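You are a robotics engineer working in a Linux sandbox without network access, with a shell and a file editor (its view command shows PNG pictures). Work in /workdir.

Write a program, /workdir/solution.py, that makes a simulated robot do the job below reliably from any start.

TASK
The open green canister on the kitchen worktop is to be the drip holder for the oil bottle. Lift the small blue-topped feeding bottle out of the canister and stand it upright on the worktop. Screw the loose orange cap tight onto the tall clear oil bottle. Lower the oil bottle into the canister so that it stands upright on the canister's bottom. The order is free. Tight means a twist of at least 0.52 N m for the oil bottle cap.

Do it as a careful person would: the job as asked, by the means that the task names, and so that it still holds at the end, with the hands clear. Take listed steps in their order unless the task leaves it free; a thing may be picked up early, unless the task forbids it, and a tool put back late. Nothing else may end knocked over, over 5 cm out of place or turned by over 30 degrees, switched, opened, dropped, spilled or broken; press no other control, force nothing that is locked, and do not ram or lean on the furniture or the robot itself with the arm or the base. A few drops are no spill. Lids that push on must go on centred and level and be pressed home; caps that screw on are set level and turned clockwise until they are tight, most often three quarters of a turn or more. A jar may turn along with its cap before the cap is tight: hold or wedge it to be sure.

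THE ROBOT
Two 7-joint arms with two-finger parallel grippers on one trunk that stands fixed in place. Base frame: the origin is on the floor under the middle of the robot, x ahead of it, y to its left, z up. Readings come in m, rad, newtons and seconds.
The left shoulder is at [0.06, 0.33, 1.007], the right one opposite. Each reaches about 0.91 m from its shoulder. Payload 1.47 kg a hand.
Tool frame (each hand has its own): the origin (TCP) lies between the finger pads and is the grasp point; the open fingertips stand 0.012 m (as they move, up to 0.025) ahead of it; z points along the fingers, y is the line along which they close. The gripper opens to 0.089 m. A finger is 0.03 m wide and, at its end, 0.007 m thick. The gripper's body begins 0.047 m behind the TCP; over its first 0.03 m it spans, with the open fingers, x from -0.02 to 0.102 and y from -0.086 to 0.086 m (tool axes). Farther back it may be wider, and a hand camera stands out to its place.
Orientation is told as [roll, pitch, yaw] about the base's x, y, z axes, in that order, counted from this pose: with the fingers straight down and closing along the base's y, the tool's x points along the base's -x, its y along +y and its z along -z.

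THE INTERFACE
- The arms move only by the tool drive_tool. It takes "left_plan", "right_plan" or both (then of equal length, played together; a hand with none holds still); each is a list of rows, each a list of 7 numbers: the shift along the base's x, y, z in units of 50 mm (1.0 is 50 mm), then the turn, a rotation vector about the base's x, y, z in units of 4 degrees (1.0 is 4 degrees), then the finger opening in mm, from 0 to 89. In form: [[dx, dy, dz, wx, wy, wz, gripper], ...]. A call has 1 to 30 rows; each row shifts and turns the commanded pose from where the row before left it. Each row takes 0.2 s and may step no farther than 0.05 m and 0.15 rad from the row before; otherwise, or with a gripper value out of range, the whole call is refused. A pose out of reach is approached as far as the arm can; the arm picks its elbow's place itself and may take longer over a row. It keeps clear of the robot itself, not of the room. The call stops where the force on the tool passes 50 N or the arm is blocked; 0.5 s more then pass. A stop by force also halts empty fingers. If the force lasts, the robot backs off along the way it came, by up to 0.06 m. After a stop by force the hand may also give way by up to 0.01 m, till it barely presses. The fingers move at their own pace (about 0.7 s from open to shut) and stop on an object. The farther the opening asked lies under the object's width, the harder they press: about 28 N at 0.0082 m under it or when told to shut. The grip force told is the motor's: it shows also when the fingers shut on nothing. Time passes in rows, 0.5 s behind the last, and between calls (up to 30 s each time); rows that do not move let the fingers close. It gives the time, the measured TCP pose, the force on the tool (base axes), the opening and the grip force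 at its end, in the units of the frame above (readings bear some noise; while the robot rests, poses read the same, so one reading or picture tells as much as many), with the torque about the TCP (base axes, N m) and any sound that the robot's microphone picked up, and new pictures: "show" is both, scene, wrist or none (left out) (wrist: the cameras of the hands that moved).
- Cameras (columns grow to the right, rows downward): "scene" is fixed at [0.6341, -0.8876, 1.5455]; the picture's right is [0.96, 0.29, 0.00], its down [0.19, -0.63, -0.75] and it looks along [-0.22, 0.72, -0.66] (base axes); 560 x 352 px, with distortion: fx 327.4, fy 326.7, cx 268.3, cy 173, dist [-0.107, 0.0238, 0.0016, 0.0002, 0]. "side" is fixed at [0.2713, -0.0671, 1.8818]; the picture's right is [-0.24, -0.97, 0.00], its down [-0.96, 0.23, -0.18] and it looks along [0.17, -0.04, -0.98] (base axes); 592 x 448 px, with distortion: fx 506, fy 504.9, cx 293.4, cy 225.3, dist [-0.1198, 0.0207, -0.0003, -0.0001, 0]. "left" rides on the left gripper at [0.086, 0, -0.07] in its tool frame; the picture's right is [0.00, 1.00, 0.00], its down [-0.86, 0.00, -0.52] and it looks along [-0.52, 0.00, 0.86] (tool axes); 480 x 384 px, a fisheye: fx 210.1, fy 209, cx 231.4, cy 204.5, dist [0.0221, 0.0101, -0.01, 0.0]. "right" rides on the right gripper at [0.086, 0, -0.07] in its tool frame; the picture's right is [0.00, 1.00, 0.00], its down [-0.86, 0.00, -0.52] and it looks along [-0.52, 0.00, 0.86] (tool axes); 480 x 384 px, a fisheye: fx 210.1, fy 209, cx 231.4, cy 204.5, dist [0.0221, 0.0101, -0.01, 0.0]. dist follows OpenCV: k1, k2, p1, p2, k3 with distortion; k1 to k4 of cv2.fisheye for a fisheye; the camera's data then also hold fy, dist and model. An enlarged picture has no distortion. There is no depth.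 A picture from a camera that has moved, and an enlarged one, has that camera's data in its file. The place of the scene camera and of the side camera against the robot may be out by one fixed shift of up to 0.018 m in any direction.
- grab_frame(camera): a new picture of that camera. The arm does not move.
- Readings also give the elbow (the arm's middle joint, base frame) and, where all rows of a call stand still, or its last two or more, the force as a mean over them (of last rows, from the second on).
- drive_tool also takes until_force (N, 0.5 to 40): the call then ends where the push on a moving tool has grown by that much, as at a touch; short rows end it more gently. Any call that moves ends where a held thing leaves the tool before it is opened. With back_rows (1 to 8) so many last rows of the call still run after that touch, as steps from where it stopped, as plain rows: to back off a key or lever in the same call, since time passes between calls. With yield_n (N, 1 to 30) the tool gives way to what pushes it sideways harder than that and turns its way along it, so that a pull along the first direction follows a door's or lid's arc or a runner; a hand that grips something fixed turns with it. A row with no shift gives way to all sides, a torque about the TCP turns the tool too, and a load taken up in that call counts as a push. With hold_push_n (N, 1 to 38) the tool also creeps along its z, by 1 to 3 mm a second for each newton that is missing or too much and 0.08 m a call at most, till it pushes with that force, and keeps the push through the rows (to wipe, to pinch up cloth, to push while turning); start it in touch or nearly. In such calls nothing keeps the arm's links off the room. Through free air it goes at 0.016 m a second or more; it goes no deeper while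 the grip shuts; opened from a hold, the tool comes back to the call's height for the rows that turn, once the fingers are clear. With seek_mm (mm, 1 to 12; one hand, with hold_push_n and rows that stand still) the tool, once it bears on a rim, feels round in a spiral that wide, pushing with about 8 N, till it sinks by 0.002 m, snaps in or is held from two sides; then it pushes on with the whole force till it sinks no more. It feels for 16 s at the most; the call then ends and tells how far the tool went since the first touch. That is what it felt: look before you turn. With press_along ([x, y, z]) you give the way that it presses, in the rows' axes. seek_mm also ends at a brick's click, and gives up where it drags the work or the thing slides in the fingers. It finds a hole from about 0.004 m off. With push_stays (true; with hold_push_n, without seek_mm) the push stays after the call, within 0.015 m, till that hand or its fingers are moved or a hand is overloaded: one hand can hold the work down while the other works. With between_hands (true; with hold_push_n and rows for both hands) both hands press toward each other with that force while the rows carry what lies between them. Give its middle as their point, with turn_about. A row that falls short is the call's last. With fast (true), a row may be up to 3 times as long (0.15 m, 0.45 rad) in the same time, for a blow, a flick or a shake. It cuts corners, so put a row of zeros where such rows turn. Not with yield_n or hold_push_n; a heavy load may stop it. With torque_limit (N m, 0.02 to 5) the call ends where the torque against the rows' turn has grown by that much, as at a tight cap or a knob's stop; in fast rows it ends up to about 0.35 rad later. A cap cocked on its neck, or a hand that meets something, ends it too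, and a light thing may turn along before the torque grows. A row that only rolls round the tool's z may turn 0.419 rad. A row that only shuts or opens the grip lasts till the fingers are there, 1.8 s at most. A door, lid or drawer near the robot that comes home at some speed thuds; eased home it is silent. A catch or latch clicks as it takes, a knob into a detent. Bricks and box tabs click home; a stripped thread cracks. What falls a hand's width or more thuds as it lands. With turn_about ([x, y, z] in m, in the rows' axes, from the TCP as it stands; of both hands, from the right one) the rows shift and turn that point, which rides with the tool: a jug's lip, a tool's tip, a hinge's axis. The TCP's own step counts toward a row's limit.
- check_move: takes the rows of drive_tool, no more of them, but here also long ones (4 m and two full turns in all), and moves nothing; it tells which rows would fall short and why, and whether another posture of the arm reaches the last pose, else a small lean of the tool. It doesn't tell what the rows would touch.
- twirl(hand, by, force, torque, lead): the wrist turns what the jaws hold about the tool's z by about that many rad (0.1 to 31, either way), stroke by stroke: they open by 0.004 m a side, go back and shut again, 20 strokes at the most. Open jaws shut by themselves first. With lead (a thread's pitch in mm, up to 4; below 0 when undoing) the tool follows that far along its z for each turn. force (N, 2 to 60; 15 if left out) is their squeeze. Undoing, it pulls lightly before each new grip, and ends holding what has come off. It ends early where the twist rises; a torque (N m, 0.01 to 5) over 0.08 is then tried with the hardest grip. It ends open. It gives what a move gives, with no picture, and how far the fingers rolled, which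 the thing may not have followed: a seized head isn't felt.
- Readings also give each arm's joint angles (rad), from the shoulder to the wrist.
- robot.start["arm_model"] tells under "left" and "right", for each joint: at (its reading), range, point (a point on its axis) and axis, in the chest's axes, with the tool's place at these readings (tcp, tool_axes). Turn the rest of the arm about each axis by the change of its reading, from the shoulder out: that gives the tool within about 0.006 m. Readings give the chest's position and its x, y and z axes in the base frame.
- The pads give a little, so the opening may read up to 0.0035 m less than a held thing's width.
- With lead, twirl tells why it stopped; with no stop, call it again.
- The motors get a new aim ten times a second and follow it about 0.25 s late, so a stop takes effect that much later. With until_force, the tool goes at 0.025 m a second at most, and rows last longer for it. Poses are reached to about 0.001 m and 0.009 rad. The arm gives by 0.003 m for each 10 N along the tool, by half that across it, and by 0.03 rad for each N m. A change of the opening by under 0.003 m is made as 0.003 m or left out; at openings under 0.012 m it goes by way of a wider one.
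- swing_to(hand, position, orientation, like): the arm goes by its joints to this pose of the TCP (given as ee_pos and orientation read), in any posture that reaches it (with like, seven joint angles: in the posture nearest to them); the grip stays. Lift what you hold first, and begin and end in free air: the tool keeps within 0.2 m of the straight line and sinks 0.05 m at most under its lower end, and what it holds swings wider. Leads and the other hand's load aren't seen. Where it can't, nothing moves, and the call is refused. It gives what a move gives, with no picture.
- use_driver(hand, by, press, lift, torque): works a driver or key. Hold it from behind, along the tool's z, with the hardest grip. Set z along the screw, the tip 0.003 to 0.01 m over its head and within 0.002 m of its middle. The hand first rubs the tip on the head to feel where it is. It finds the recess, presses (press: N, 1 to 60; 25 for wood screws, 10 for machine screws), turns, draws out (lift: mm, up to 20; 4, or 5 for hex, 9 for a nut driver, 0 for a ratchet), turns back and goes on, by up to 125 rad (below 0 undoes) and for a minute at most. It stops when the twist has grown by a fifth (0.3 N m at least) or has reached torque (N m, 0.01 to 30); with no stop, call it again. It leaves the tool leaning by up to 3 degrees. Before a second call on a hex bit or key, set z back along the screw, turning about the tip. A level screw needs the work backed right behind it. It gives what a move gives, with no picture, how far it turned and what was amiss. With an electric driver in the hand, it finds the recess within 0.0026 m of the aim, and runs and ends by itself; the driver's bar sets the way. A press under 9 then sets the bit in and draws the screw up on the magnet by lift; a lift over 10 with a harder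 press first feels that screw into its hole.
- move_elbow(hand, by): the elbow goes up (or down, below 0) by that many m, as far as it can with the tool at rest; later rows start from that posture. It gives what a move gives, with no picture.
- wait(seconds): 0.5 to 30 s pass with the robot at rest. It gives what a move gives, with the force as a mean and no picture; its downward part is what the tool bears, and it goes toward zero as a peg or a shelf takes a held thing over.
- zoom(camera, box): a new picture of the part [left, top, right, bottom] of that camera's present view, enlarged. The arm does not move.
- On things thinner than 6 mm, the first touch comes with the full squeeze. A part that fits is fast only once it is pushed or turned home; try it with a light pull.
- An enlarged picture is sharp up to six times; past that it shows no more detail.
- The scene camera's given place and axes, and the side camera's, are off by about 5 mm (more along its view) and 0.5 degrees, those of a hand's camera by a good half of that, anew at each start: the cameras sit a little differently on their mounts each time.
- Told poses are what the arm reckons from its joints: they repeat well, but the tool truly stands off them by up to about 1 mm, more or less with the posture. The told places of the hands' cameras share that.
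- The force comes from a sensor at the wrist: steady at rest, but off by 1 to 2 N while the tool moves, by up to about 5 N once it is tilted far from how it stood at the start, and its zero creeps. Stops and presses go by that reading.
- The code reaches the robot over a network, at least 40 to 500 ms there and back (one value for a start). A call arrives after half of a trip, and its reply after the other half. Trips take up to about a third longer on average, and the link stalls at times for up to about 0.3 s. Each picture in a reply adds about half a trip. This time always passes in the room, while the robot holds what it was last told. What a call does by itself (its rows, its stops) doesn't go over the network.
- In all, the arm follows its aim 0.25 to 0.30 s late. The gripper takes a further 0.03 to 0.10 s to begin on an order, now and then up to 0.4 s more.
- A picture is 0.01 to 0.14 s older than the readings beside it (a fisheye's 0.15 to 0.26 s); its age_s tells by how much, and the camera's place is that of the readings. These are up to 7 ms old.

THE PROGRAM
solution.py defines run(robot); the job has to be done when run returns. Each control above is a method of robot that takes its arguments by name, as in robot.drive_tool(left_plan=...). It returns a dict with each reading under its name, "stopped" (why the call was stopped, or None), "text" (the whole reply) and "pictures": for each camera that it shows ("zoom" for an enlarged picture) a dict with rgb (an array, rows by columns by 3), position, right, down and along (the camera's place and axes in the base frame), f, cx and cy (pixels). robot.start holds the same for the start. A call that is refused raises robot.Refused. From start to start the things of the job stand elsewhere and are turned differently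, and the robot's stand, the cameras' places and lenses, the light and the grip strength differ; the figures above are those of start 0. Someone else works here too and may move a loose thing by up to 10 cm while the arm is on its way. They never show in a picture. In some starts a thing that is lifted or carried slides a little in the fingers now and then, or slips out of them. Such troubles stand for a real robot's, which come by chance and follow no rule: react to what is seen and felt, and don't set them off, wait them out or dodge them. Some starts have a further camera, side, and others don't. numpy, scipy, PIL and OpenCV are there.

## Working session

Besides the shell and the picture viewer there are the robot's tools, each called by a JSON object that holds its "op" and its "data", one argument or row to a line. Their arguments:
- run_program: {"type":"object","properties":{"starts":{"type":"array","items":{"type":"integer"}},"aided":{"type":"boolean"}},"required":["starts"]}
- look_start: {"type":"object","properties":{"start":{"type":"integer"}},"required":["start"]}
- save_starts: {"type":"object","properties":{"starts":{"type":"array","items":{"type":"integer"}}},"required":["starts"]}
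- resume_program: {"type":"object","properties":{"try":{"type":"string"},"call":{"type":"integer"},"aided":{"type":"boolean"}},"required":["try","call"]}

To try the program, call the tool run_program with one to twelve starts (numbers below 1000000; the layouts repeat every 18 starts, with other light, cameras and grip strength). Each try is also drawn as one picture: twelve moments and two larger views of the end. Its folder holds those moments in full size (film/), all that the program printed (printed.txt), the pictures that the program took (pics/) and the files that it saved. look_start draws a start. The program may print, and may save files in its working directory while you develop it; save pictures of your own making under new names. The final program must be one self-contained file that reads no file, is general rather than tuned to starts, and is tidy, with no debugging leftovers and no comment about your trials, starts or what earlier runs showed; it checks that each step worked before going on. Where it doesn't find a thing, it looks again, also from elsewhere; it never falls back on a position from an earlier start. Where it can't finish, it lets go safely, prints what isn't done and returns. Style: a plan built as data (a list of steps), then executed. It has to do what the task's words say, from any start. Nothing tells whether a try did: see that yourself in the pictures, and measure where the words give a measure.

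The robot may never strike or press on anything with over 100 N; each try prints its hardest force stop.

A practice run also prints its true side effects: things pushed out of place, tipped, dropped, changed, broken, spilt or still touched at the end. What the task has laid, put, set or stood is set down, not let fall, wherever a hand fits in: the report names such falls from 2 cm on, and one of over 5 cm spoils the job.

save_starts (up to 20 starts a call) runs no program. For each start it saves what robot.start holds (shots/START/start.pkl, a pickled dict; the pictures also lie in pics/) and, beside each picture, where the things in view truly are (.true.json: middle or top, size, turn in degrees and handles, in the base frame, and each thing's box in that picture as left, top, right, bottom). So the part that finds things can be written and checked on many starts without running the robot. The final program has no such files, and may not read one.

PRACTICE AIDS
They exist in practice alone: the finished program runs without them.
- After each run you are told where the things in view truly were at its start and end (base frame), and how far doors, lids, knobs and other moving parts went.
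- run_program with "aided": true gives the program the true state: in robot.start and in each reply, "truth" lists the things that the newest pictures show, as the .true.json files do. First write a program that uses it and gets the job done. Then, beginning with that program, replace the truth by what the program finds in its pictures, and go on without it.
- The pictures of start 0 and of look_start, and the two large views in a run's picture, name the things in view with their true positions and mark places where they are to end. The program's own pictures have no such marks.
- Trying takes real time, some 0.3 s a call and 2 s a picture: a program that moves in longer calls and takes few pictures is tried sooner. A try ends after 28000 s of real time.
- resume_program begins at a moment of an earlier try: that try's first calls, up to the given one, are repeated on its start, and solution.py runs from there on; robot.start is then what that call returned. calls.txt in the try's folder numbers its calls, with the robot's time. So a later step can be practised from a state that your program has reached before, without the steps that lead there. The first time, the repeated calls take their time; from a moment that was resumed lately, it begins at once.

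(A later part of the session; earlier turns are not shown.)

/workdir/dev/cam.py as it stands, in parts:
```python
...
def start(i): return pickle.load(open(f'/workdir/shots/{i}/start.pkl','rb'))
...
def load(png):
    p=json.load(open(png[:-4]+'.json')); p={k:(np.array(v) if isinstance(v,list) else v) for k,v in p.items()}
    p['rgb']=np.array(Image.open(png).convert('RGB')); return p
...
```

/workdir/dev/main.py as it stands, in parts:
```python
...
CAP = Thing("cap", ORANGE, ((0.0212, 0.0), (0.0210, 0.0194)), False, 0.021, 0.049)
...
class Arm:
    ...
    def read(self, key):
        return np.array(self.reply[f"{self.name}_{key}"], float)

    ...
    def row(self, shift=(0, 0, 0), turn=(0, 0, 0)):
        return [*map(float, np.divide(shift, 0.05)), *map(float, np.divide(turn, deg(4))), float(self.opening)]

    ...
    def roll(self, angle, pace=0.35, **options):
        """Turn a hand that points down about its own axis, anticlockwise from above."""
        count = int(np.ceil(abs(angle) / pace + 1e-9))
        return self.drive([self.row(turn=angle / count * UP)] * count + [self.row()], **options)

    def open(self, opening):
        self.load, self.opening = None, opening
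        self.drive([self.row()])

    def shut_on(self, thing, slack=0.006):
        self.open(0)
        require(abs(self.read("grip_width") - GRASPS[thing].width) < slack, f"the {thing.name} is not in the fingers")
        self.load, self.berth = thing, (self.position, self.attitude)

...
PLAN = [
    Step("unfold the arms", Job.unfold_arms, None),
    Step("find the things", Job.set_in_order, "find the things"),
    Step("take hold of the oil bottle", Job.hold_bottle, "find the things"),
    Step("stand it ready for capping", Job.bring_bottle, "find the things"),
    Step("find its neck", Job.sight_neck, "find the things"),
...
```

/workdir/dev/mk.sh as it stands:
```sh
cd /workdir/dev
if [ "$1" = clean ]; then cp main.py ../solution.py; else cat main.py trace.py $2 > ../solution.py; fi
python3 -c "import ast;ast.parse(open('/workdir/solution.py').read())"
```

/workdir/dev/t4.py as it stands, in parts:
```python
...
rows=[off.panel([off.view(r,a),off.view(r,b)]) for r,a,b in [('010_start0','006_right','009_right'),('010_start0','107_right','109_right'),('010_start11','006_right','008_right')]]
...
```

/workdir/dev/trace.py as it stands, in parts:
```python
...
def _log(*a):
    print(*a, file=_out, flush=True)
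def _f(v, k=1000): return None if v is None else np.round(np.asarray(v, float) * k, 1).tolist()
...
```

View /workdir/runs/027_start59/film.png

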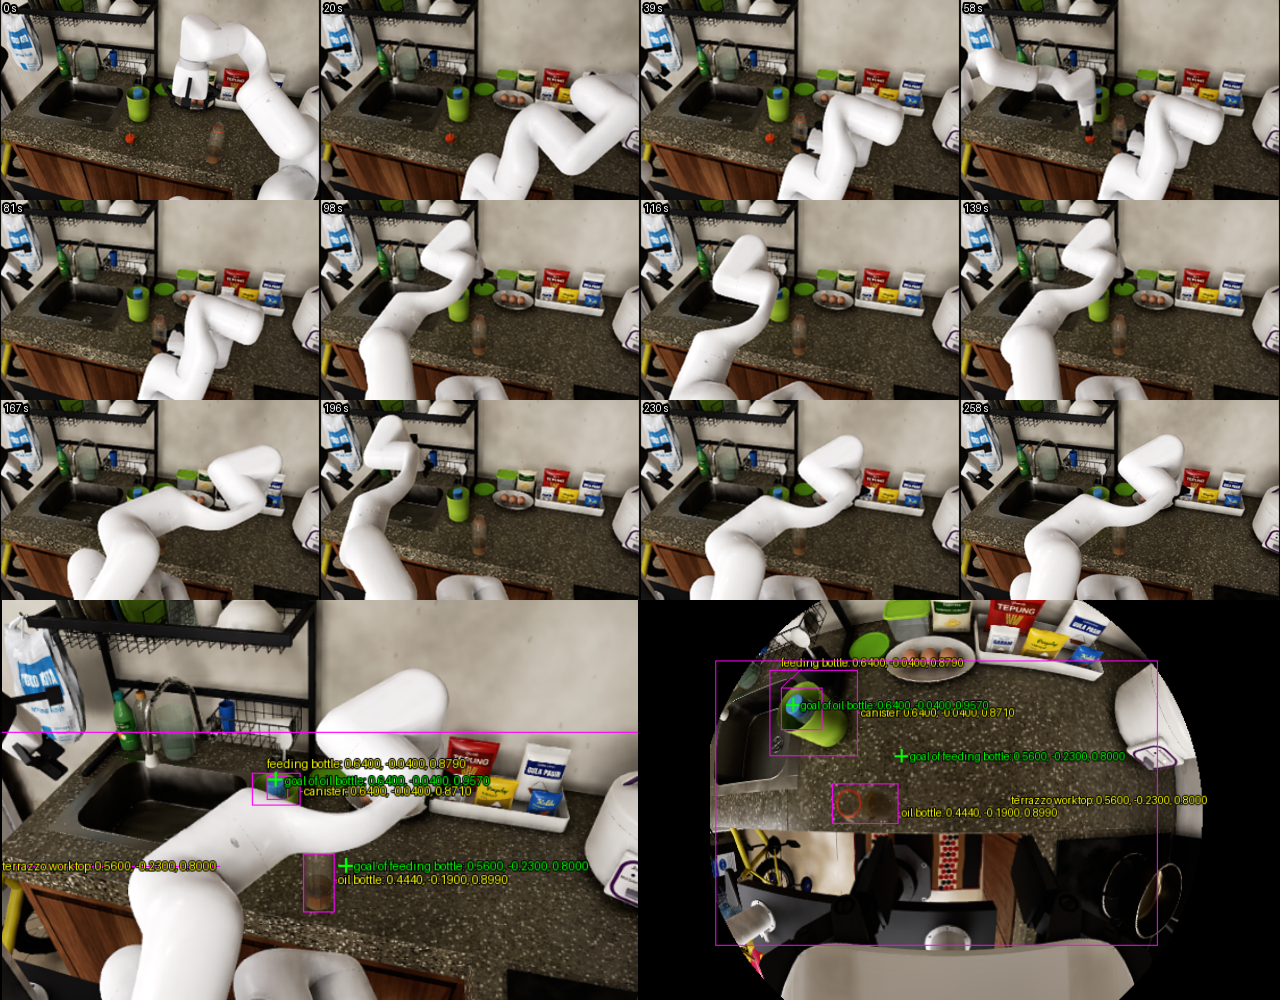

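{"op": "run_program", "data": {
  "starts": [65,66,67,68,69,70,71,72,73,74,75,76]
}}

```text
start 65: the program ran to its end; ended at 227 s after 173 calls; force stops 0; side effects: none; picture: runs/028_start65/film.png
truly, at the start (base frame, m): feeding bottle middle [0.69, -0.04, 0.879], turned -90.0 degrees; terrazzo worktop top [0.61, -0.23, 0.8], turned -90.0 degrees; oil bottle middle [0.639, -0.329, 0.899], turned -2.0 degrees; canister middle [0.69, -0.04, 0.871], turned -90.0 degrees; oil bottle cap middle [0.52, -0.05, 0.81], turned -90.0 degrees
truly, at the end (base frame, m): feeding bottle middle [0.684, -0.36, 0.875], turned -90.0 degrees; terrazzo worktop top [0.61, -0.23, 0.8], turned -90.0 degrees; oil bottle middle [0.689, -0.038, 0.903], turned 13.0 degrees; canister middle [0.69, -0.04, 0.871], turned -90.0 degrees; oil bottle cap middle [0.689, -0.038, 0.996], turned -9.0 degrees
Done.

start 66: the program ran to its end; ended at 245 s after 170 calls; force stops 0; side effects: none; picture: runs/028_start66/film.png
truly, at the start (base frame, m): feeding bottle middle [0.59, -0.04, 0.879], turned -90.0 degrees; terrazzo worktop top [0.51, -0.23, 0.8], turned -90.0 degrees; oil bottle middle [0.471, -0.419, 0.899], turned 116.0 degrees; canister middle [0.59, -0.04, 0.871], turned -90.0 degrees; oil bottle cap middle [0.42, -0.05, 0.81], turned -90.0 degrees; soup bowl middle [0.78, 0.07, 1.272], turned -90.0 degrees; steel fork middle [0.725, 0.0, 0.889], turned -178.0 degrees; drinking glass middle [0.74, 0.22, 1.291], turned -90.0 degrees; rice paddle middle [0.76, -0.01, 0.899], turned 0.0 degrees
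truly, at the end (base frame, m): feeding bottle middle [0.573, -0.362, 0.875], turned -93.0 degrees; terrazzo worktop top [0.51, -0.23, 0.8], turned -90.0 degrees; oil bottle middle [0.593, -0.036, 0.903], turned 123.0 degrees; canister middle [0.59, -0.04, 0.871], turned -90.0 degrees; oil bottle cap middle [0.593, -0.036, 0.996], turned 6.0 degrees; steel fork middle [0.725, 0.0, 0.889], turned -161.0 degrees; soup bowl middle [0.78, 0.07, 1.272], turned -90.0 degrees; drinking glass middle [0.74, 0.22, 1.291], turned -90.0 degrees; rice paddle middle [0.76, -0.01, 0.899], turned 0.0 degrees
truly, parts that move: rice cooker lever slides from 0 (shut) to 18 (open) mm: -0 at the start, -0 to -0 on the way, -0 at the end; rice cooker lid turns from 0 (shut) to 88 (open) degrees: -0 at the start, -0 to -0 on the way, -0 at the end
Done.

start 67: the program ran to its end; ended at 186 s after 169 calls; force stops 0; side effects: none; picture: runs/028_start67/film.png
truly, at the start (base frame, m): feeding bottle middle [0.64, 0.01, 0.879], turned -90.0 degrees; terrazzo worktop top [0.56, -0.18, 0.8], turned -90.0 degrees; oil bottle middle [0.642, -0.401, 0.899], turned 63.0 degrees; canister middle [0.64, 0.01, 0.871], turned -90.0 degrees; oil bottle cap middle [0.47, 0.0, 0.81], turned -90.0 degrees
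truly, at the end (base frame, m): feeding bottle middle [0.626, -0.314, 0.875], turned -92.0 degrees; terrazzo worktop top [0.56, -0.18, 0.8], turned -90.0 degrees; oil bottle middle [0.639, 0.012, 0.903], turned 74.0 degrees; canister middle [0.64, 0.01, 0.871], turned -90.0 degrees; oil bottle cap middle [0.639, 0.012, 0.996], turned 2.0 degrees
truly, parts that move: rice cooker lid turns from 0 (shut) to 88 (open) degrees: -0 at the start, -0 to -0 on the way, -0 at the end; rice cooker lever slides from 0 (shut) to 18 (open) mm: -0 at the start, -0 to -0 on the way, -0 at the end
Done.

start 68: the program ran to its end; ended at 208 s after 185 calls; force stops 0; side effects: none; picture: runs/028_start68/film.png
truly, at the start (base frame, m): feeding bottle middle [0.59, -0.04, 0.879], turned -90.0 degrees; terrazzo worktop top [0.51, -0.23, 0.8], turned -90.0 degrees; oil bottle middle [0.406, -0.132, 0.899], turned -12.0 degrees; canister middle [0.59, -0.04, 0.871], turned -90.0 degrees; drinking glass middle [0.74, 0.22, 1.291], turned -90.0 degrees; soup bowl middle [0.78, 0.07, 1.272], turned -90.0 degrees; oil bottle cap middle [0.42, -0.05, 0.81], turned -90.0 degrees
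truly, at the end (base frame, m): feeding bottle middle [0.571, -0.363, 0.875], turned -91.0 degrees; terrazzo worktop top [0.51, -0.23, 0.8], turned -90.0 degrees; oil bottle middle [0.588, -0.039, 0.903], turned -21.0 degrees; canister middle [0.59, -0.04, 0.871], turned -90.0 degrees; oil bottle cap middle [0.588, -0.039, 0.996], turned -3.0 degrees; soup bowl middle [0.78, 0.07, 1.272], turned -90.0 degrees; steel fork middle [0.725, 0.0, 0.889], turned -161.0 degrees; rice paddle middle [0.76, -0.01, 0.899], turned 0.0 degrees; drinking glass middle [0.74, 0.22, 1.291], turned -90.0 degrees
Done.

start 69: the program ran to its end; ended at 231 s after 169 calls; force stops 0; side effects: none; picture: runs/028_start69/film.png
truly, at the start (base frame, m): feeding bottle middle [0.69, 0.01, 0.879], turned -90.0 degrees; terrazzo worktop top [0.61, -0.18, 0.8], turned -90.0 degrees; oil bottle middle [0.627, -0.172, 0.899], turned -126.0 degrees; canister middle [0.69, 0.01, 0.871], turned -90.0 degrees; oil bottle cap middle [0.52, 0.0, 0.81], turned -90.0 degrees
truly, at the end (base frame, m): feeding bottle middle [0.676, -0.312, 0.875], turned -90.0 degrees; terrazzo worktop top [0.61, -0.18, 0.8], turned -90.0 degrees; oil bottle middle [0.694, 0.003, 0.903], turned -107.0 degrees; canister middle [0.691, 0.01, 0.871], turned -91.0 degrees; oil bottle cap middle [0.694, 0.003, 0.996], turned -1.0 degrees
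Done.

start 70: the program ran to its end; ended at 222 s after 170 calls; force stops 0; side effects: none; picture: runs/028_start70/film.png
truly, at the start (base frame, m): feeding bottle middle [0.69, 0.01, 0.879], turned -90.0 degrees; terrazzo worktop top [0.61, -0.18, 0.8], turned -90.0 degrees; oil bottle middle [0.622, -0.275, 0.899], turned 128.0 degrees; canister middle [0.69, 0.01, 0.871], turned -90.0 degrees; oil bottle cap middle [0.52, 0.0, 0.81], turned -90.0 degrees
truly, at the end (base frame, m): feeding bottle middle [0.684, -0.309, 0.875], turned -93.0 degrees; terrazzo worktop top [0.61, -0.18, 0.8], turned -90.0 degrees; oil bottle middle [0.691, 0.012, 0.903], turned 151.0 degrees; canister middle [0.69, 0.01, 0.871], turned -90.0 degrees; oil bottle cap middle [0.691, 0.012, 0.996], turned -1.0 degrees
truly, parts that move: rice cooker lever slides from 0 (shut) to 18 (open) mm: -0 at the start, -0 to -0 on the way, -0 at the end
Done.

start 71: the program ran to its end; ended at 270 s after 237 calls; force stops 0; side effects: none; picture: runs/028_start71/film.png
truly, at the start (base frame, m): feeding bottle middle [0.59, -0.04, 0.879], turned -90.0 degrees; terrazzo worktop top [0.51, -0.23, 0.8], turned -90.0 degrees; oil bottle middle [0.451, -0.202, 0.899], turned -121.0 degrees; canister middle [0.59, -0.04, 0.871], turned -90.0 degrees; oil bottle cap middle [0.42, -0.05, 0.81], turned -90.0 degrees
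truly, at the end (base frame, m): feeding bottle middle [0.572, -0.365, 0.875], turned -90.0 degrees; terrazzo worktop top [0.51, -0.23, 0.8], turned -90.0 degrees; oil bottle middle [0.592, -0.039, 0.903], turned -112.0 degrees; canister middle [0.59, -0.04, 0.871], turned -90.0 degrees; oil bottle cap middle [0.592, -0.039, 0.996], turned 16.0 degrees; soup bowl middle [0.78, 0.07, 1.272], turned -90.0 degrees; steel fork middle [0.725, 0.0, 0.889], turned -161.0 degrees; rice paddle middle [0.76, -0.01, 0.899], turned 0.0 degrees; drinking glass middle [0.74, 0.22, 1.291], turned -90.0 degrees
Setback in 'set the cap on the neck': the cap has slipped out of the fingers.
Done.

start 72: the program ran to its end; ended at 305 s after 249 calls; force stops 0; side effects: none; picture: runs/028_start72/film.png
truly, at the start (base frame, m): feeding bottle middle [0.59, -0.04, 0.879], turned -90.0 degrees; terrazzo worktop top [0.51, -0.23, 0.8], turned -90.0 degrees; oil bottle middle [0.425, -0.248, 0.899], turned 177.0 degrees; canister middle [0.59, -0.04, 0.871], turned -90.0 degrees; soup bowl middle [0.78, 0.07, 1.272], turned -90.0 degrees; oil bottle cap middle [0.42, -0.05, 0.81], turned -90.0 degrees
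truly, at the end (base frame, m): feeding bottle middle [0.575, -0.359, 0.875], turned -82.0 degrees; terrazzo worktop top [0.51, -0.23, 0.8], turned -90.0 degrees; oil bottle middle [0.594, -0.04, 0.903], turned 177.0 degrees; canister middle [0.59, -0.04, 0.871], turned -90.0 degrees; oil bottle cap middle [0.594, -0.04, 0.996], turned 3.0 degrees; soup bowl middle [0.78, 0.07, 1.272], turned -90.0 degrees; steel fork middle [0.725, 0.0, 0.889], turned -161.0 degrees; rice paddle middle [0.76, -0.01, 0.899], turned 0.0 degrees
truly, parts that move: rice cooker lever slides from 0 (shut) to 18 (open) mm: -0 at the start, -0 to -0 on the way, -0 at the end
Setback in 'stand it on the worktop': the feeding bottle has slipped out of the fingers.
Done.

start 73: the program ran to its end; ended at 189 s after 169 calls; force stops 0; side effects: none; picture: runs/028_start73/film.png
truly, at the start (base frame, m): feeding bottle middle [0.69, 0.01, 0.879], turned -90.0 degrees; terrazzo worktop top [0.61, -0.18, 0.8], turned -90.0 degrees; oil bottle middle [0.701, -0.141, 0.899], turned 121.0 degrees; canister middle [0.69, 0.01, 0.871], turned -90.0 degrees; oil bottle cap middle [0.52, 0.0, 0.81], turned -90.0 degrees
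truly, at the end (base frame, m): feeding bottle middle [0.69, -0.302, 0.875], turned -90.0 degrees; terrazzo worktop top [0.61, -0.18, 0.8], turned -90.0 degrees; oil bottle middle [0.687, 0.012, 0.903], turned 149.0 degrees; canister middle [0.69, 0.01, 0.871], turned -90.0 degrees; oil bottle cap middle [0.687, 0.012, 0.996], turned -3.0 degrees
Done.

start 74: the program ran to its end; ended at 212 s after 175 calls; force stops 0; side effects: none; picture: runs/028_start74/film.png
truly, at the start (base frame, m): feeding bottle middle [0.59, 0.01, 0.879], turned -90.0 degrees; terrazzo worktop top [0.51, -0.18, 0.8], turned -90.0 degrees; oil bottle middle [0.395, -0.385, 0.899], turned 81.0 degrees; canister middle [0.59, 0.01, 0.871], turned -90.0 degrees
truly, at the end (base frame, m): feeding bottle middle [0.566, -0.308, 0.875], turned -90.0 degrees; terrazzo worktop top [0.51, -0.18, 0.8], turned -90.0 degrees; oil bottle middle [0.591, 0.008, 0.903], turned 69.0 degrees; canister middle [0.59, 0.01, 0.871], turned -90.0 degrees; oil bottle cap middle [0.591, 0.008, 0.996], turned -7.0 degrees; drinking glass middle [0.74, 0.27, 1.291], turned -90.0 degrees; steel fork middle [0.725, 0.05, 0.889], turned -161.0 degrees; rice paddle middle [0.76, 0.04, 0.899], turned 0.0 degrees; soup bowl middle [0.78, 0.12, 1.272], turned -90.0 degrees
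truly, parts that move: rice cooker lever slides from 0 (shut) to 18 (open) mm: -0 at the start, -0 to -0 on the way, -0 at the end; rice cooker lid turns from 0 (shut) to 88 (open) degrees: -0 at the start, -0 to -0 on the way, -0 at the end; back burner knob turns from 0 (shut) to 160 (open) degrees: 0 at the start, 0 to 0 on the way, 0 at the end
Done.

start 75: the program ran to its end; ended at 221 s after 170 calls; force stops 0; side effects: none; picture: runs/028_start75/film.png
truly, at the start (base frame, m): feeding bottle middle [0.64, -0.04, 0.879], turned -90.0 degrees; terrazzo worktop top [0.56, -0.23, 0.8], turned -90.0 degrees; oil bottle middle [0.606, -0.272, 0.899], turned 152.0 degrees; canister middle [0.64, -0.04, 0.871], turned -90.0 degrees; oil bottle cap middle [0.47, -0.05, 0.81], turned -90.0 degrees; drinking glass middle [0.79, 0.22, 1.291], turned -90.0 degrees
truly, at the end (base frame, m): feeding bottle middle [0.616, -0.361, 0.875], turned -90.0 degrees; terrazzo worktop top [0.56, -0.23, 0.8], turned -90.0 degrees; oil bottle middle [0.644, -0.037, 0.903], turned 164.0 degrees; canister middle [0.64, -0.04, 0.871], turned -90.0 degrees; oil bottle cap middle [0.644, -0.037, 0.996], turned -2.0 degrees
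Done.

start 76: the program ran to its end; ended at 193 s after 173 calls; force stops 0; side effects: none; picture: runs/028_start76/film.png
truly, at the start (base frame, m): feeding bottle middle [0.69, -0.04, 0.879], turned -90.0 degrees; terrazzo worktop top [0.61, -0.23, 0.8], turned -90.0 degrees; oil bottle middle [0.612, -0.339, 0.899], turned -167.0 degrees; canister middle [0.69, -0.04, 0.871], turned -90.0 degrees; soup bowl middle [0.88, 0.07, 1.272], turned -90.0 degrees; oil bottle cap middle [0.52, -0.05, 0.81], turned -90.0 degrees
truly, at the end (base frame, m): feeding bottle middle [0.678, -0.356, 0.875], turned -90.0 degrees; terrazzo worktop top [0.61, -0.23, 0.8], turned -90.0 degrees; oil bottle middle [0.695, -0.032, 0.903], turned -147.0 degrees; canister middle [0.69, -0.04, 0.871], turned -90.0 degrees; oil bottle cap middle [0.695, -0.032, 0.996], turned -4.0 degrees
truly, parts that move: rice cooker lever slides from 0 (shut) to 18 (open) mm: -0 at the start, -0 to -0 on the way, -0 at the end
Done.
```

```bash
cd /workdir && cp dev/main.py dev/main_v3c.py; for d in runs/02[578]_*; do awk '/STEP tighten/{f=1} /STEP let go/{f=0} f&&/Mz/{for(i=1;i<=NF;i++) if($i=="Mz"&&$(i+1)>m) m=$(i+1); n++} /seek_mm/{s="s"} END{printf "%s(%d)%s ", m, n, s}' $d/out.txt; done; echo; awk '/STEP screw/{f=1} /STEP let go/{f=0} f' runs/028_start65/out.txt | grep "  t[0-9]" | sed -E 's/att.*Mz/Mz/' | cut -c1-110; sed -n '60,85p' runs/028_start65/calls.txt | cut -c1-60 | tr '\n' ';'
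```

```text
0.78(10) 0.75(9) 0.75(9) 0.75(9)s 0.78(10) 0.81(10) 0.75(9) 0.80(9)s 0.74(9) 0.82(10) 0.74(9) 0.76(9) 0.75(9) 0.77(9) 0.75(9) 0.78(10)s 0.73(9) 0.74(9) (0) 0.73(9) 0.76(10) 0.77(9)s 0.77(9) 0.72(9) 0.77(9)s 0.80(10) 0.73(9) 0.79(10)s 0.73(9) 0.78(9) 0.78(9)s 0.74(9) 0.83(9) 0.82(12) 0.76(10) 0.78(9) 
  t103.7 l n28 {'hold_push_n': 5, 'torque_limit': 0.2} [493.1, -164.6, 1004.1] Mz -0.52 w 40.8 j7 -1.64 STOP s
  t105.5 l n1  [493.0, -164.9, 1004.1] Mz -0.01 w 60.0 j7 -1.63  
  t107.4 l n6  [493.1, -165.1, 1004.0] Mz -0.01 w 60.0 j7 -0.20  
  t109.2 l n1  [491.5, -166.7, 1005.1] Mz 0.00 w 41.6 j7 -0.21  
  t110.3 l n2  [491.4, -166.7, 1005.0] Mz 0.31 w 41.6 j7 -0.23  
  t111.3 l n2  [491.7, -166.4, 1005.0] Mz 0.53 w 41.6 j7 -0.26  
  t112.4 l n2  [491.2, -166.3, 1005.0] Mz 0.64 w 41.6 j7 -0.30  
  t113.5 l n2  [491.8, -165.8, 1004.9] Mz 0.67 w 41.6 j7 -0.34  
  t114.6 l n2  [491.7, -165.9, 1005.0] Mz 0.77 w 41.6 j7 -0.37  
  t115.6 l n1  [492.9, -165.0, 1004.2] Mz 0.00 w 59.6 j7 -0.39  
60 92.8 s drive_tool;61 93.0 s grab_frame;62 93.2 s zoom;63 95.3 s drive_tool;64 96.4 s drive_tool;65 98.2 s drive_tool;66 103.7 s drive_tool;67 103.9 s grab_frame;68 104.1 s zoom;69 105.5 s drive_tool;70 107.4 s drive_tool;71 109.2 s drive_tool;72 110.3 s drive_tool;73 111.3 s drive_tool;74 112.4 s drive_tool;75 113.5 s drive_tool;76 114.6 s drive_tool;77 115.6 s drive_tool;78 117.1 s drive_tool;79 118.6 s drive_tool;80 121.8 s drive_tool;81 122.9 s drive_tool;82 124.2 s drive_tool;83 125.4 s drive_tool;84 127.5 s drive_tool;85 128.6 s drive_tool;
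```

```bash
cd /workdir && (cat dev/main.py; cat <<'E'

def run(robot):
    left = Arm(robot, "left")
    left.opening = 60
    zero = left.read("wrist_torque")[2]
    left.shut_on(CAP)
    out = []
    for _ in range(12):
        left.roll(0.025)
        out.append("%.2f@%.2f" % (left.read("wrist_torque")[2] - zero, left.wrist))
    print("undo", " ".join(out))
    left.open(60)
E
) > solution.py
```

```text
(no output)
```

{"op": "resume_program", "data": {
  "try": "028_start65",
  "call": 77
}}

```text
start 65: the program ran to its end; ended at 132 s after 14 calls; force stops 0; side effects: oil bottle is still touched; picture: runs/029_start65/film.png
truly, at the start (base frame, m): feeding bottle middle [0.69, -0.04, 0.879], turned -90.0 degrees; terrazzo worktop top [0.61, -0.23, 0.8], turned -90.0 degrees; oil bottle middle [0.639, -0.329, 0.899], turned -2.0 degrees; canister middle [0.69, -0.04, 0.871], turned -90.0 degrees; oil bottle cap middle [0.52, -0.05, 0.81], turned -90.0 degrees
truly, at the end (base frame, m): feeding bottle middle [0.69, -0.04, 0.879], turned -90.0 degrees; terrazzo worktop top [0.61, -0.23, 0.8], turned -90.0 degrees; oil bottle middle [0.491, -0.165, 0.899], turned 16.0 degrees; canister middle [0.69, -0.04, 0.871], turned -90.0 degrees; oil bottle cap middle [0.49, -0.165, 0.992], turned 9.0 degrees; steel fork middle [0.825, 0.0, 0.889], turned -178.0 degrees; egg middle [0.857, -0.243, 0.823], turned -5.0 degrees; egg dish middle [0.85, -0.29, 0.816], turned -90.0 degrees; egg middle [0.856, -0.289, 0.823], turned -2.0 degrees; cutlery holder middle [0.85, -0.003, 0.85], turned -90.0 degrees; rice paddle middle [0.86, -0.01, 0.899], turned 0.0 degrees; egg middle [0.856, -0.335, 0.823], turned 0.0 degrees; canister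 lid middle [0.93, -0.12, 0.805], turned -90.0 degrees
undo -0.05@-0.38 -0.39@-0.36 -0.75@-0.35 -0.74@-0.33 -0.65@-0.29 -0.56@-0.27 -0.52@-0.25 -0.42@-0.22 -0.38@-0.20 -0.32@-0.17 -0.24@-0.14 -0.19@-0.12
```

```bash
cd /workdir && sh dev/mk.sh dev; for r in 028_start71 028_start72 027_start61; do echo $r; grep -B2 "^EXC" runs/$r/out.txt | grep "  t[0-9]" | cut -c1-75; awk '/^EXC/{f=1} f' runs/$r/out.txt | grep "POSE cap 2 s 0.[89]\|POSE feeding bottle 2 s 0.[89]\|FIND r cap \[\|FIND r feeding bottle \[" | head -3 | cut -c1-90; done; for d in runs/02[578]_*; do echo -n "$(basename $d | cut -c10-):$(grep -A40 'STEP stand it ready' $d/out.txt | grep -m1 END | sed -E "s/.*'open oil bottle': \[([0-9]+)[.0-9]*, ([-0-9]+)[.0-9]*.*'cap': \[([0-9]+)[.0-9]*, ([-0-9]+).*/(\1,\2|\3,\4)/") "; done; echo
```

```text
028_start71
  t62.0 l n12  [419.9, -50.6, 958.5] att [103.3, 0.2] F [-0.1, -0.2, -0.6] 
    FIND r feeding bottle [590.5, -39.8, 803.3] rel [-60.1, -118.8, 388.5]
    FIND r cap [412.2, -67.6, 799.3] rel [-216.8, -91.0, 303.3]
    POSE cap 2 s 0.87 mid [413.6, -66.8, 809.3] slope 90 yaw 9
028_start72
  t137.6 r n12  [571.8, -347.8, 985.2] att [59.7, 28.1] F [0.1, 0.2, 0.0] M
    POSE feeding bottle 2 s 0.91 mid [598.9, -216.5, 824.9] slope 0 yaw 76
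    POSE feeding bottle 2 s 0.93 mid [597.2, -218.7, 824.9] slope 0 yaw 74
    POSE feeding bottle 2 s 0.90 mid [577.5, -352.5, 824.9] slope 0 yaw 70
027_start61
  t160.4 r n12  [620.0, -364.9, 979.5] att [60.1, 28.5] F [0.5, -0.2, 0.4] 
    FIND r feeding bottle [622.3, -333.2, 800.1] rel [-85.5, 407.8, 378.0]
    FIND r feeding bottle [620.3, -332.3, 800.1] rel [-37.5, 171.9, 405.0]
41:(436,-196|468,-54) 42:(404,-196|422,-51) 43:(444,-188|469,-50) 44:(444,-188|470,-48) 45:(500,-140|519,1) 46:(492,-140|473,3) 47:(492,-148|520,-47) 48:(428,-196|422,-51) 49:(500,-140|475,-0) 50:(420,-196|422,-51) 51:(500,-140|522,-1) 52:(500,-140|519,1) 53:(444,-188|419,-48) 54:(420,-196|420,-50) 55:(500,-140|517,0) 56:(420,-140|420,0) 57:(436,-188|469,-51) 58:(492,-148|520,-49) 59:(444,-188|474,-51) 60:(404,-196|418,-50) 61:(444,-188|471,-48) 62:(444,-188|469,-52) 63:(500,-140|519,-0) 64:(508,-132|468,3) 65:(492,-156|519,-48) 66:(428,-196|418,-55) 67:(500,-140|469,-3) 68:(412,-196|420,-50) 69:(508,-132|523,4) 70:(500,-140|518,-0) 71:(444,-188|421,-50) 72:(420,-188|421,-47) 73:(492,-140|522,-2) 74:(412,-140|416,4) 75:(436,-196|468,-56) 76:(492,-156|519,-47) 
```

```bash
cd /workdir && cat > dev/t13.py <<'E'
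import re,glob,sys,os,numpy as np
for d in sorted(sum((glob.glob('/workdir/runs/'+p) for p in sys.argv[1:]),[])):
    step='';seq={}
    for l in open(d+'/out.txt'):
        if l.startswith('STEP'): step=l[5:].strip()
        m=re.match(r'\s+FIND (.) (.*?) \[(.*?)\] rel',l)
        if m:
            p=np.array([float(v) for v in m[3].split(',')])
            key=(m[2], step in('find the things','take hold of the oil bottle'), step in ('stand it on the worktop','check the result','lower it into the canister','set the cap on the neck','screw the cap down') and m[2]!='canister' )
            if m[2] in('cap','canister','feeding bottle'): key=(m[2],0,key[2] or (m[2]=='feeding bottle' and step in('take hold of the capped bottle',)))
            seq.setdefault(key,[]).append(p[:2])
    out=['%s %d'%(k[0],np.ptp(v,axis=0).max()) for k,v in seq.items() if not k[2] and np.ptp(v,axis=0).max()>15]
    b=seq.get(('open oil bottle',True,False),[[0,0]])[0]
    print(os.path.basename(d)[9:]+'(%d,%d)'%tuple(b),*out,end='; ')
E
python3 dev/t13.py '02[4578]*'; echo; grep -l "has moved\|no longer" runs/*/printed.txt
```

```text
40(613,-338); 41(453,-422) feeding bottle 581; 42(369,-194); 43(472,-450); 44(490,-137); 45(491,-171); 46(629,-158); 47(639,-328); 48(472,-420); 49(646,-401); 50(406,-132); 51(629,-173); 52(622,-273); 53(449,-201); 54(425,-248); 55(701,-141); 56(396,-383); 57(606,-273) open oil bottle 170 cap 42; 58(612,-339); 59(459,-420) open oil bottle 228; 60(363,-192); 61(476,-446) feeding bottle 296; 62(488,-140); 63(489,-172); 64(625,-157); 65(639,-327); 66(470,-422); 67(642,-407); 68(405,-133); 69(630,-169); 70(621,-275); 71(451,-201) cap 19 open oil bottle 25; 72(424,-246) feeding bottle 323; 73(700,-143) open oil bottle 15; 74(393,-383); 75(606,-278); 76(611,-339); 
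runs/010_start11/printed.txt
runs/012_start8/printed.txt
runs/013_start24/printed.txt
```

```bash
cd /workdir && head -3 runs/010_start11/printed.txt runs/012_start8/printed.txt | cut -c1-200; cat dev/kin.py | head -60; cat dev/reach.py | head -40
```

```text
==> runs/010_start11/printed.txt <==
Setback in 'set the cap on the neck': the cap has slipped out of the fingers.
Setback in 'pick up the cap': the cap has moved.
Setback in 'pick up the cap': the left hand does not get to its aim.

==> runs/012_start8/printed.txt <==
Setback in 'take hold of the oil bottle': the open oil bottle is no longer where it was.
Setback in 'take hold of the oil bottle': the open oil bottle is no longer where it was.
Setback in 'take hold of the oil bottle': the open oil bottle is no longer where it was.
import numpy as np
from scipy.spatial.transform import Rotation as Rot
from scipy.optimize import least_squares
from cam import start
DOWN=np.diag([-1.,1,-1])
def rv(v): return Rot.from_rotvec(v).as_matrix()
class Arm:
    def __init__(s,st,hand):
        m=st['arm_model'][hand]; s.at=np.array(m['at']); s.ax=np.array(m['axis']); s.ax/=np.linalg.norm(s.ax,axis=1,keepdims=True)
        c=np.array(st['chest position']); s.pt=np.array(m['point'])+c; s.tcp=np.array(m['tcp'])+c; s.R=np.array(m['tool_axes']).T; s.rng=np.array(m['range'])
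    def fk(s,q):
        R=np.eye(3);t=np.zeros(3);P=[];A=[]
        for i in range(7):
            P.append(R@s.pt[i]+t);A.append(R@s.ax[i])
            Ri=rv(s.ax[i]*(q[i]-s.at[i])); t=R@(s.pt[i]-Ri@s.pt[i])+t; R=R@Ri
        return R@s.tcp+t,R@s.R,np.array(P),np.array(A)
    def ik(s,p,R,q0,it=100):
        q=np.array(q0,float)
        for _ in range(it):
            x,Q,P,A=s.fk(q)
            e=np.r_[p-x,0.3*Rot.from_matrix(R@Q.T).as_rotvec()]
            if np.linalg.norm(e)<1e-4: break
            J=np.r_[np.cross(A,x-P).T,0.3*A.T]
            d=J.T@np.linalg.solve(J@J.T+1e-4*np.eye(6),e)
            d*=min(1,0.3/np.abs(d).max())
            q=np.clip(q+d,s.rng[:,0]+.03,s.rng[:,1]-.03)
        return q,np.linalg.norm(e)
def tool(az,tilt,cam_out=True):
    h=np.array([np.cos(az),np.sin(az),0]);u=np.array([0,0,1.])
    z=np.sin(tilt)*h-np.cos(tilt)*u; x=np.cos(tilt)*h+np.sin(tilt)*u
    if not cam_out:x=-x
    return np.stack([x,np.cross(z,x),z],1)
from kin import *
np.set_printoptions(precision=2,suppress=True,linewidth=200)
st=start(0); L=Arm(st,'left'); R=Arm(st,'right'); S=np.array([.06,.33,0])
for z in (.83,.88,.93,.98,1.01,1.04,1.07,1.11):
    q=np.array([.6,.3,.1,1.5,0,1.2,0]); a=np.radians(-45); best=0
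    for r in np.arange(.5,.8,.004):
        q,e=L.ik(S+[r*np.cos(a),r*np.sin(a),z],tool(a,0),q,300)
        if e>5e-4:break
        best=r;qb=q
    print(z,round(best,3),qb)
for y in (-.2,-.1,-.05,0,.04):
    for x in (.38,.45,.52,.58):
        for az in (85,70):
            q,e=R.ik(np.array([x,y,.875]),tool(np.radians(az),np.pi/2),[-0.37,0.443,0.229,2.358,1.468,1.508,-2.789],300); print((x,y,az),'%.4f'%e,q[[3,6]],end=' | ')
    print()
```

```bash
cd /workdir && cat > dev/drop.py <<'E'

# ---- practice only: let go of the load in mid-carry, to exercise the recovery
DROPS = {"set the cap on the neck": (CAP_N, 0.10, 0.36), "stand it on the worktop": (FEED_N, 0.15, 0.52), "lower it into the canister": (CAPPED_N, 0.05, 0.33)}
_st = dict(step=None, left={k: v[0] for k, v in DROPS.items()}, togo=None, rng=None)
_drive2 = Arm.drive
def _dd(self, rows, **o):
    if self.load and _st["togo"] is not None and not o:
        for i, r in enumerate(rows):
            _st["togo"] -= 0.05 * np.linalg.norm(r[:3])
            if _st["togo"] <= 0:
                _st["togo"] = None
                w = float(1000 * self.read("grip_width") + 8)
                part = rows[:i] + [[*r[:6], w] for r in (rows[i:] + [self.row()] * 3)[:3]] + [self.row()] * 3
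                self.reply = self.robot.drive_tool(**{f"{self.name}_plan": part[:30]})
                _log("  DROP", self.load.name, _f(self.position))
                self.aim = self.position
                return _drive2(self, [self.row()])
    return _drive2(self, rows, **o)
Arm.drive = _dd
def _wrap2(step):
    def act(job):
        if _st["rng"] is None: _st["rng"] = np.random.default_rng(int(np.asarray(job.left.robot.start["pictures"]["left"]["rgb"]).sum()))
        _st["togo"] = None
        if _st["left"].get(step.name, 0) > 0 and (job.left.load or job.right.load):
            _st["left"][step.name] -= 1
            _st["togo"] = _st["rng"].uniform(*DROPS[step.name][1:])
        step.action(job)
    return step._replace(action=act)
PLAN[:] = [_wrap2(s) for s in PLAN]
E
cat > dev/mkd.sh <<'E'
# mkd.sh NCAP NFEED NCAPPED : dev build that drops the loads
cd /workdir/dev
(cat main.py trace.py; echo "CAP_N, FEED_N, CAPPED_N = $1, $2, $3"; cat drop.py) > ../solution.py
python3 -c "import ast;ast.parse(open('/workdir/solution.py').read())"
E
cat > dev/dr.sh <<'E'
# dr.sh GLOB : drops and what was found after them
for d in /workdir/runs/$1; do echo "$(basename $d): $(awk '/DROP|held thing left/{f=1} f' $d/out.txt | grep "DROP\|POSE \(cap\|feeding bottle\|capped oil bottle\) 2 s 0.[89]\|^EXC\|^Trace\|Error" | grep -v "slipped out" | sed -E 's/ +/ /g; s/\.[0-9]([],])/\1/g; s/ 2 s / /; s/EXC Setback//; s/feeding bottle/feed/; s/POSE //; s/ mid//; s/slope /s/; s/yaw /y/; s/, /,/g' | tr '\n' '|' | cut -c1-${W:-520})"; done
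E
sh dev/mkd.sh 1 1 0
```

```text
(no output)
```

{"op": "run_program", "data": {
  "starts": [0]
}}

```text
start 0: the program ran to its end; ended at 637 s after 430 calls; force stops 0; side effects: none; picture: runs/030_start0/film.png
truly, at the start (base frame, m): feeding bottle middle [0.59, -0.04, 0.879], turned -90.0 degrees; terrazzo worktop top [0.51, -0.23, 0.8], turned -90.0 degrees; oil bottle middle [0.425, -0.248, 0.899], turned 177.0 degrees; canister middle [0.59, -0.04, 0.871], turned -90.0 degrees; drinking glass middle [0.74, 0.22, 1.291], turned -90.0 degrees; soup bowl middle [0.78, 0.07, 1.272], turned -90.0 degrees; oil bottle cap middle [0.42, -0.05, 0.81], turned -90.0 degrees
truly, at the end (base frame, m): feeding bottle middle [0.565, -0.369, 0.875], turned 118.0 degrees; terrazzo worktop top [0.51, -0.23, 0.8], turned -90.0 degrees; oil bottle middle [0.593, -0.041, 0.903], turned 177.0 degrees; canister middle [0.59, -0.04, 0.871], turned -90.0 degrees; oil bottle cap middle [0.593, -0.041, 0.996], turned 71.0 degrees; steel fork middle [0.725, 0.0, 0.889], turned -161.0 degrees; soup bowl middle [0.78, 0.07, 1.272], turned -90.0 degrees; rice paddle middle [0.76, -0.01, 0.899], turned 0.0 degrees; drinking glass middle [0.74, 0.22, 1.291], turned -90.0 degrees
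truly, parts that move: rice cooker lever slides from 0 (shut) to 18 (open) mm: -0 at the start, -0 to -0 on the way, -0 at the end
Setback in 'set the cap on the neck': the cap has slipped out of the fingers.
Setback in 'stand it on the worktop': the feeding bottle has slipped out of the fingers.
Setback in 'find the things again': the right hand was stopped on its way.
Done.
```

```bash
cd /workdir && W=900 sh dev/dr.sh '030_*'; grep -B8 "EXC Setback('the right hand was stopped" runs/030_start0/out.txt | grep -v "res \[" | cut -c1-260
```

```text
030_start0:  DROP cap [419,-51,1030]| cap 0.86 [495,2,821] s0 y81| cap 0.81 [496,0,821] s0 y85| cap 0.84 [583,-236,823] s-33 y22| cap 0.93 [579,-238,821] s0 y25| cap 0.89 [595,-225,823] s-33 y2| cap 0.96 [596,-225,810] s90 y10| cap 0.88 [453,-84,810] s90 y4| cap 0.95 [453,-86,810] s90 y-4| DROP feed [573,-346,991]| feed 0.88 [618,-164,824] s0 y137| feed 0.93 [618,-167,824] s0 y137|('the right hand was stopped on its way')| feed 0.90 [563,-384,824] s0 y71| feed 0.86 [560,-385,824] s0 y70|
  t480.7 r n27 {'until_force': 4} [633.9, -180.8, 827.7] att [-42.0, 0.1] F [-0.1, -0.6, -0.4] Mz 0.01 w 88.7 j7 0.31  
  t482.7 r n1  [633.8, -181.0, 828.1] att [-42.0, 0.0] F [0.1, -0.6, -0.5] Mz 0.01 w 49.6 j7 0.31  
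  t485.3 r n9  [633.5, -181.4, 1002.5] att [-42.0, 0.3] F [0.1, -0.3, -1.2] Mz 0.02 w 49.3 j7 0.38  
  t489.7 r n18  [572.1, -364.6, 1002.2] att [-109.7, -0.2] F [-0.1, -0.1, -1.1] Mz 0.02 w 49.3 j7 1.07  
  t492.1 r n8  [572.8, -364.8, 865.4] att [-110.1, -0.2] F [-0.3, -0.5, -0.6] Mz 0.02 w 49.3 j7 1.05 STOP stopped in row 8 (right hand): the arm was blocked (forearm on something outside); the commanded pose is now t ['the right forearm leant on something, up 
EXC Setback('the right hand was stopped on its way')
```

```bash
cd /workdir && grep "forearm" runs/030_start0/out.txt | sed -E 's/.*STOP//' ; grep -h "leant\|blocked" runs/02[4-8]*/out.txt | cut -c1-250 | head; ls runs/030_start0/film; grep "t49[0-9]\|t48[5-9]" runs/030_start0/out.txt | cut -c1-100; grep -n " 48[0-9]\.\| 49[0-9]\." runs/030_start0/calls.txt | head -12
```

```text
 stopped in row 8 (right hand): the arm was blocked (forearm on something outside); the commanded pose is now t ['the right forearm leant on something, up to 20 N']
 stopped in row 5 (right hand): the arm was blocked (forearm on something outside); the commanded pose is now t ['the right forearm leant on something, up to 58 N']
00_0s.png
01_22s.png
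02_59s.png
03_87s.png
04_111s.png
05_144s.png
06_202s.png
07_259s.png
08_321s.png
09_408s.png
10_567s.png
11_637s.png
  t485.3 r n9  [633.5, -181.4, 1002.5] att [-42.0, 0.3] F [0.1, -0.3, -1.2] Mz 0.02 w 49.3 j7 0.38  
  t489.7 r n18  [572.1, -364.6, 1002.2] att [-109.7, -0.2] F [-0.1, -0.1, -1.1] Mz 0.02 w 49.3 j7 1.
  t492.1 r n8  [572.8, -364.8, 865.4] att [-110.1, -0.2] F [-0.3, -0.5, -0.6] Mz 0.02 w 49.3 j7 1.05
  t493.4 l n2  [340.2, 280.4, 1169.7] att [-49.9, 30.1] F [0.3, 0.6, -0.9] Mz -0.04 w 59.5 j7 -0.31 
  t495.2 r n14 {'until_force': 3} [576.3, -364.3, 866.0] att [-110.2, -0.6] F [0.1, -0.4, -0.8] Mz 0
  t496.5 r n1  [576.3, -364.4, 866.4] att [-110.2, -0.7] F [0.1, -0.3, -0.4] Mz 0.02 w 60.8 j7 1.05 
  t497.9 r n3  [576.3, -365.4, 906.4] att [-110.2, -0.8] F [-0.1, -0.5, -0.5] Mz 0.01 w 60.8 j7 1.05
320:320 480.7 s drive_tool
321:321 482.7 s drive_tool
322:322 485.3 s drive_tool
323:323 489.7 s drive_tool
324:324 492.1 s drive_tool
325:325 493.4 s drive_tool
326:326 495.2 s drive_tool
327:327 496.5 s drive_tool
328:328 497.9 s drive_tool
```

```bash
cd /workdir && grep -l "leant\|blocked" runs/*/out.txt | tr '\n' ' '; f=$(grep -l "leant" runs/02[4-8]*/out.txt); grep -B14 -A12 leant $f | grep -v "res \[\|  fit" | cut -c1-330 | sed -E "s/\{'canister.*qL/qL/"
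```

```text
runs/013_start25/out.txt runs/013_start27/out.txt runs/030_start0/out.txt 
```

```bash
cd /workdir && cat > solution.py <<'E'
def run(robot):
    s = robot.start
    print(s["right_joint angles"], s["right_elbow"], s["right_ee_pos"])
    print(s["text"][:600])
    robot.grab_frame(camera="scene")
E
```

```text
(no output)
```

{"op": "resume_program", "data": {
  "try": "030_start0",
  "call": 324
}}

```text
start 0: the program ran to its end; ended at 493 s after 1 calls; force stops 0; side effects: rack bottle tipped; rack bottle is still touched; oil bottle/cap is still touched; picture: runs/031_start0/film.png
truly, at the start (base frame, m): feeding bottle middle [0.59, -0.04, 0.879], turned -90.0 degrees; terrazzo worktop top [0.51, -0.23, 0.8], turned -90.0 degrees; oil bottle middle [0.425, -0.248, 0.899], turned 177.0 degrees; canister middle [0.59, -0.04, 0.871], turned -90.0 degrees; drinking glass middle [0.74, 0.22, 1.291], turned -90.0 degrees; soup bowl middle [0.78, 0.07, 1.272], turned -90.0 degrees; oil bottle cap middle [0.42, -0.05, 0.81], turned -90.0 degrees
truly, at the end (base frame, m): feeding bottle middle [0.58, -0.346, 0.862], turned 160.0 degrees; terrazzo worktop top [0.51, -0.23, 0.8], turned -90.0 degrees; oil bottle middle [0.421, -0.207, 0.899], turned 175.0 degrees; canister middle [0.59, -0.04, 0.871], turned -90.0 degrees; egg middle [0.756, -0.335, 0.823], turned 0.0 degrees; egg dish middle [0.75, -0.29, 0.816], turned -90.0 degrees; egg middle [0.756, -0.289, 0.823], turned -2.0 degrees; egg middle [0.757, -0.243, 0.823], turned -5.0 degrees; salt packet middle [0.78, -0.46, 0.856], turned -90.0 degrees; oil bottle cap middle [0.421, -0.207, 0.992], turned 70.0 degrees; seasoning packet middle [0.785, -0.565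, 0.86], turned -90.0 degrees; fried onion packet middle [0.87, -0.343, 0.87], turned -90.0 degrees; flour packet middle [0.872, -0.495, 0.884], turned -90.0 degrees; chilli box middle [0.875, -0.235, 0.849], turned -90.0 degrees; chilli box lid middle [0.875, -0.235, 0.896], turned -90.0 degrees; spice tray middle [0.825, -0.58, 0.825], turned -90.0 degrees
[-2.108, -1.581, 1.299, 1.899, 1.494, 1.834, 1.049] [0.254, -0.104, 1.0179] [0.5732, -0.3647, 0.8656]
t: 492.1
left_ee_pos: [0.3403, 0.2802, 1.1696]
left_orientation: [-0.01, 0.522, 2.257]
left_contact_force: [0.3, 0.5, -0.6]
left_wrist_torque: [-0.11, -0.01, -0.04]
left_grip_width: 0.0595
left_finger_force: 0.0
left_joint angles: [0.906, -1.134, -0.463, 2.311, -0.283, 1.391, -0.319]
left_elbow: [-0.0729, 0.5379, 1.1739]
right_ee_pos: [0.5732, -0.3647, 0.8656]
right_orientation: [0.0, -0.003, 1.22]
right_contact_force: [-0.3, -0.5, -0.6]
right_wrist_torque: [0.07, -0.05, 0.02]
right_grip_width: 0.0493
right_finger_force: 27.6
right_joint angles: [-2.108, -1.581, 1.299, 1.899, 1.494, 1.834, 1.0
```

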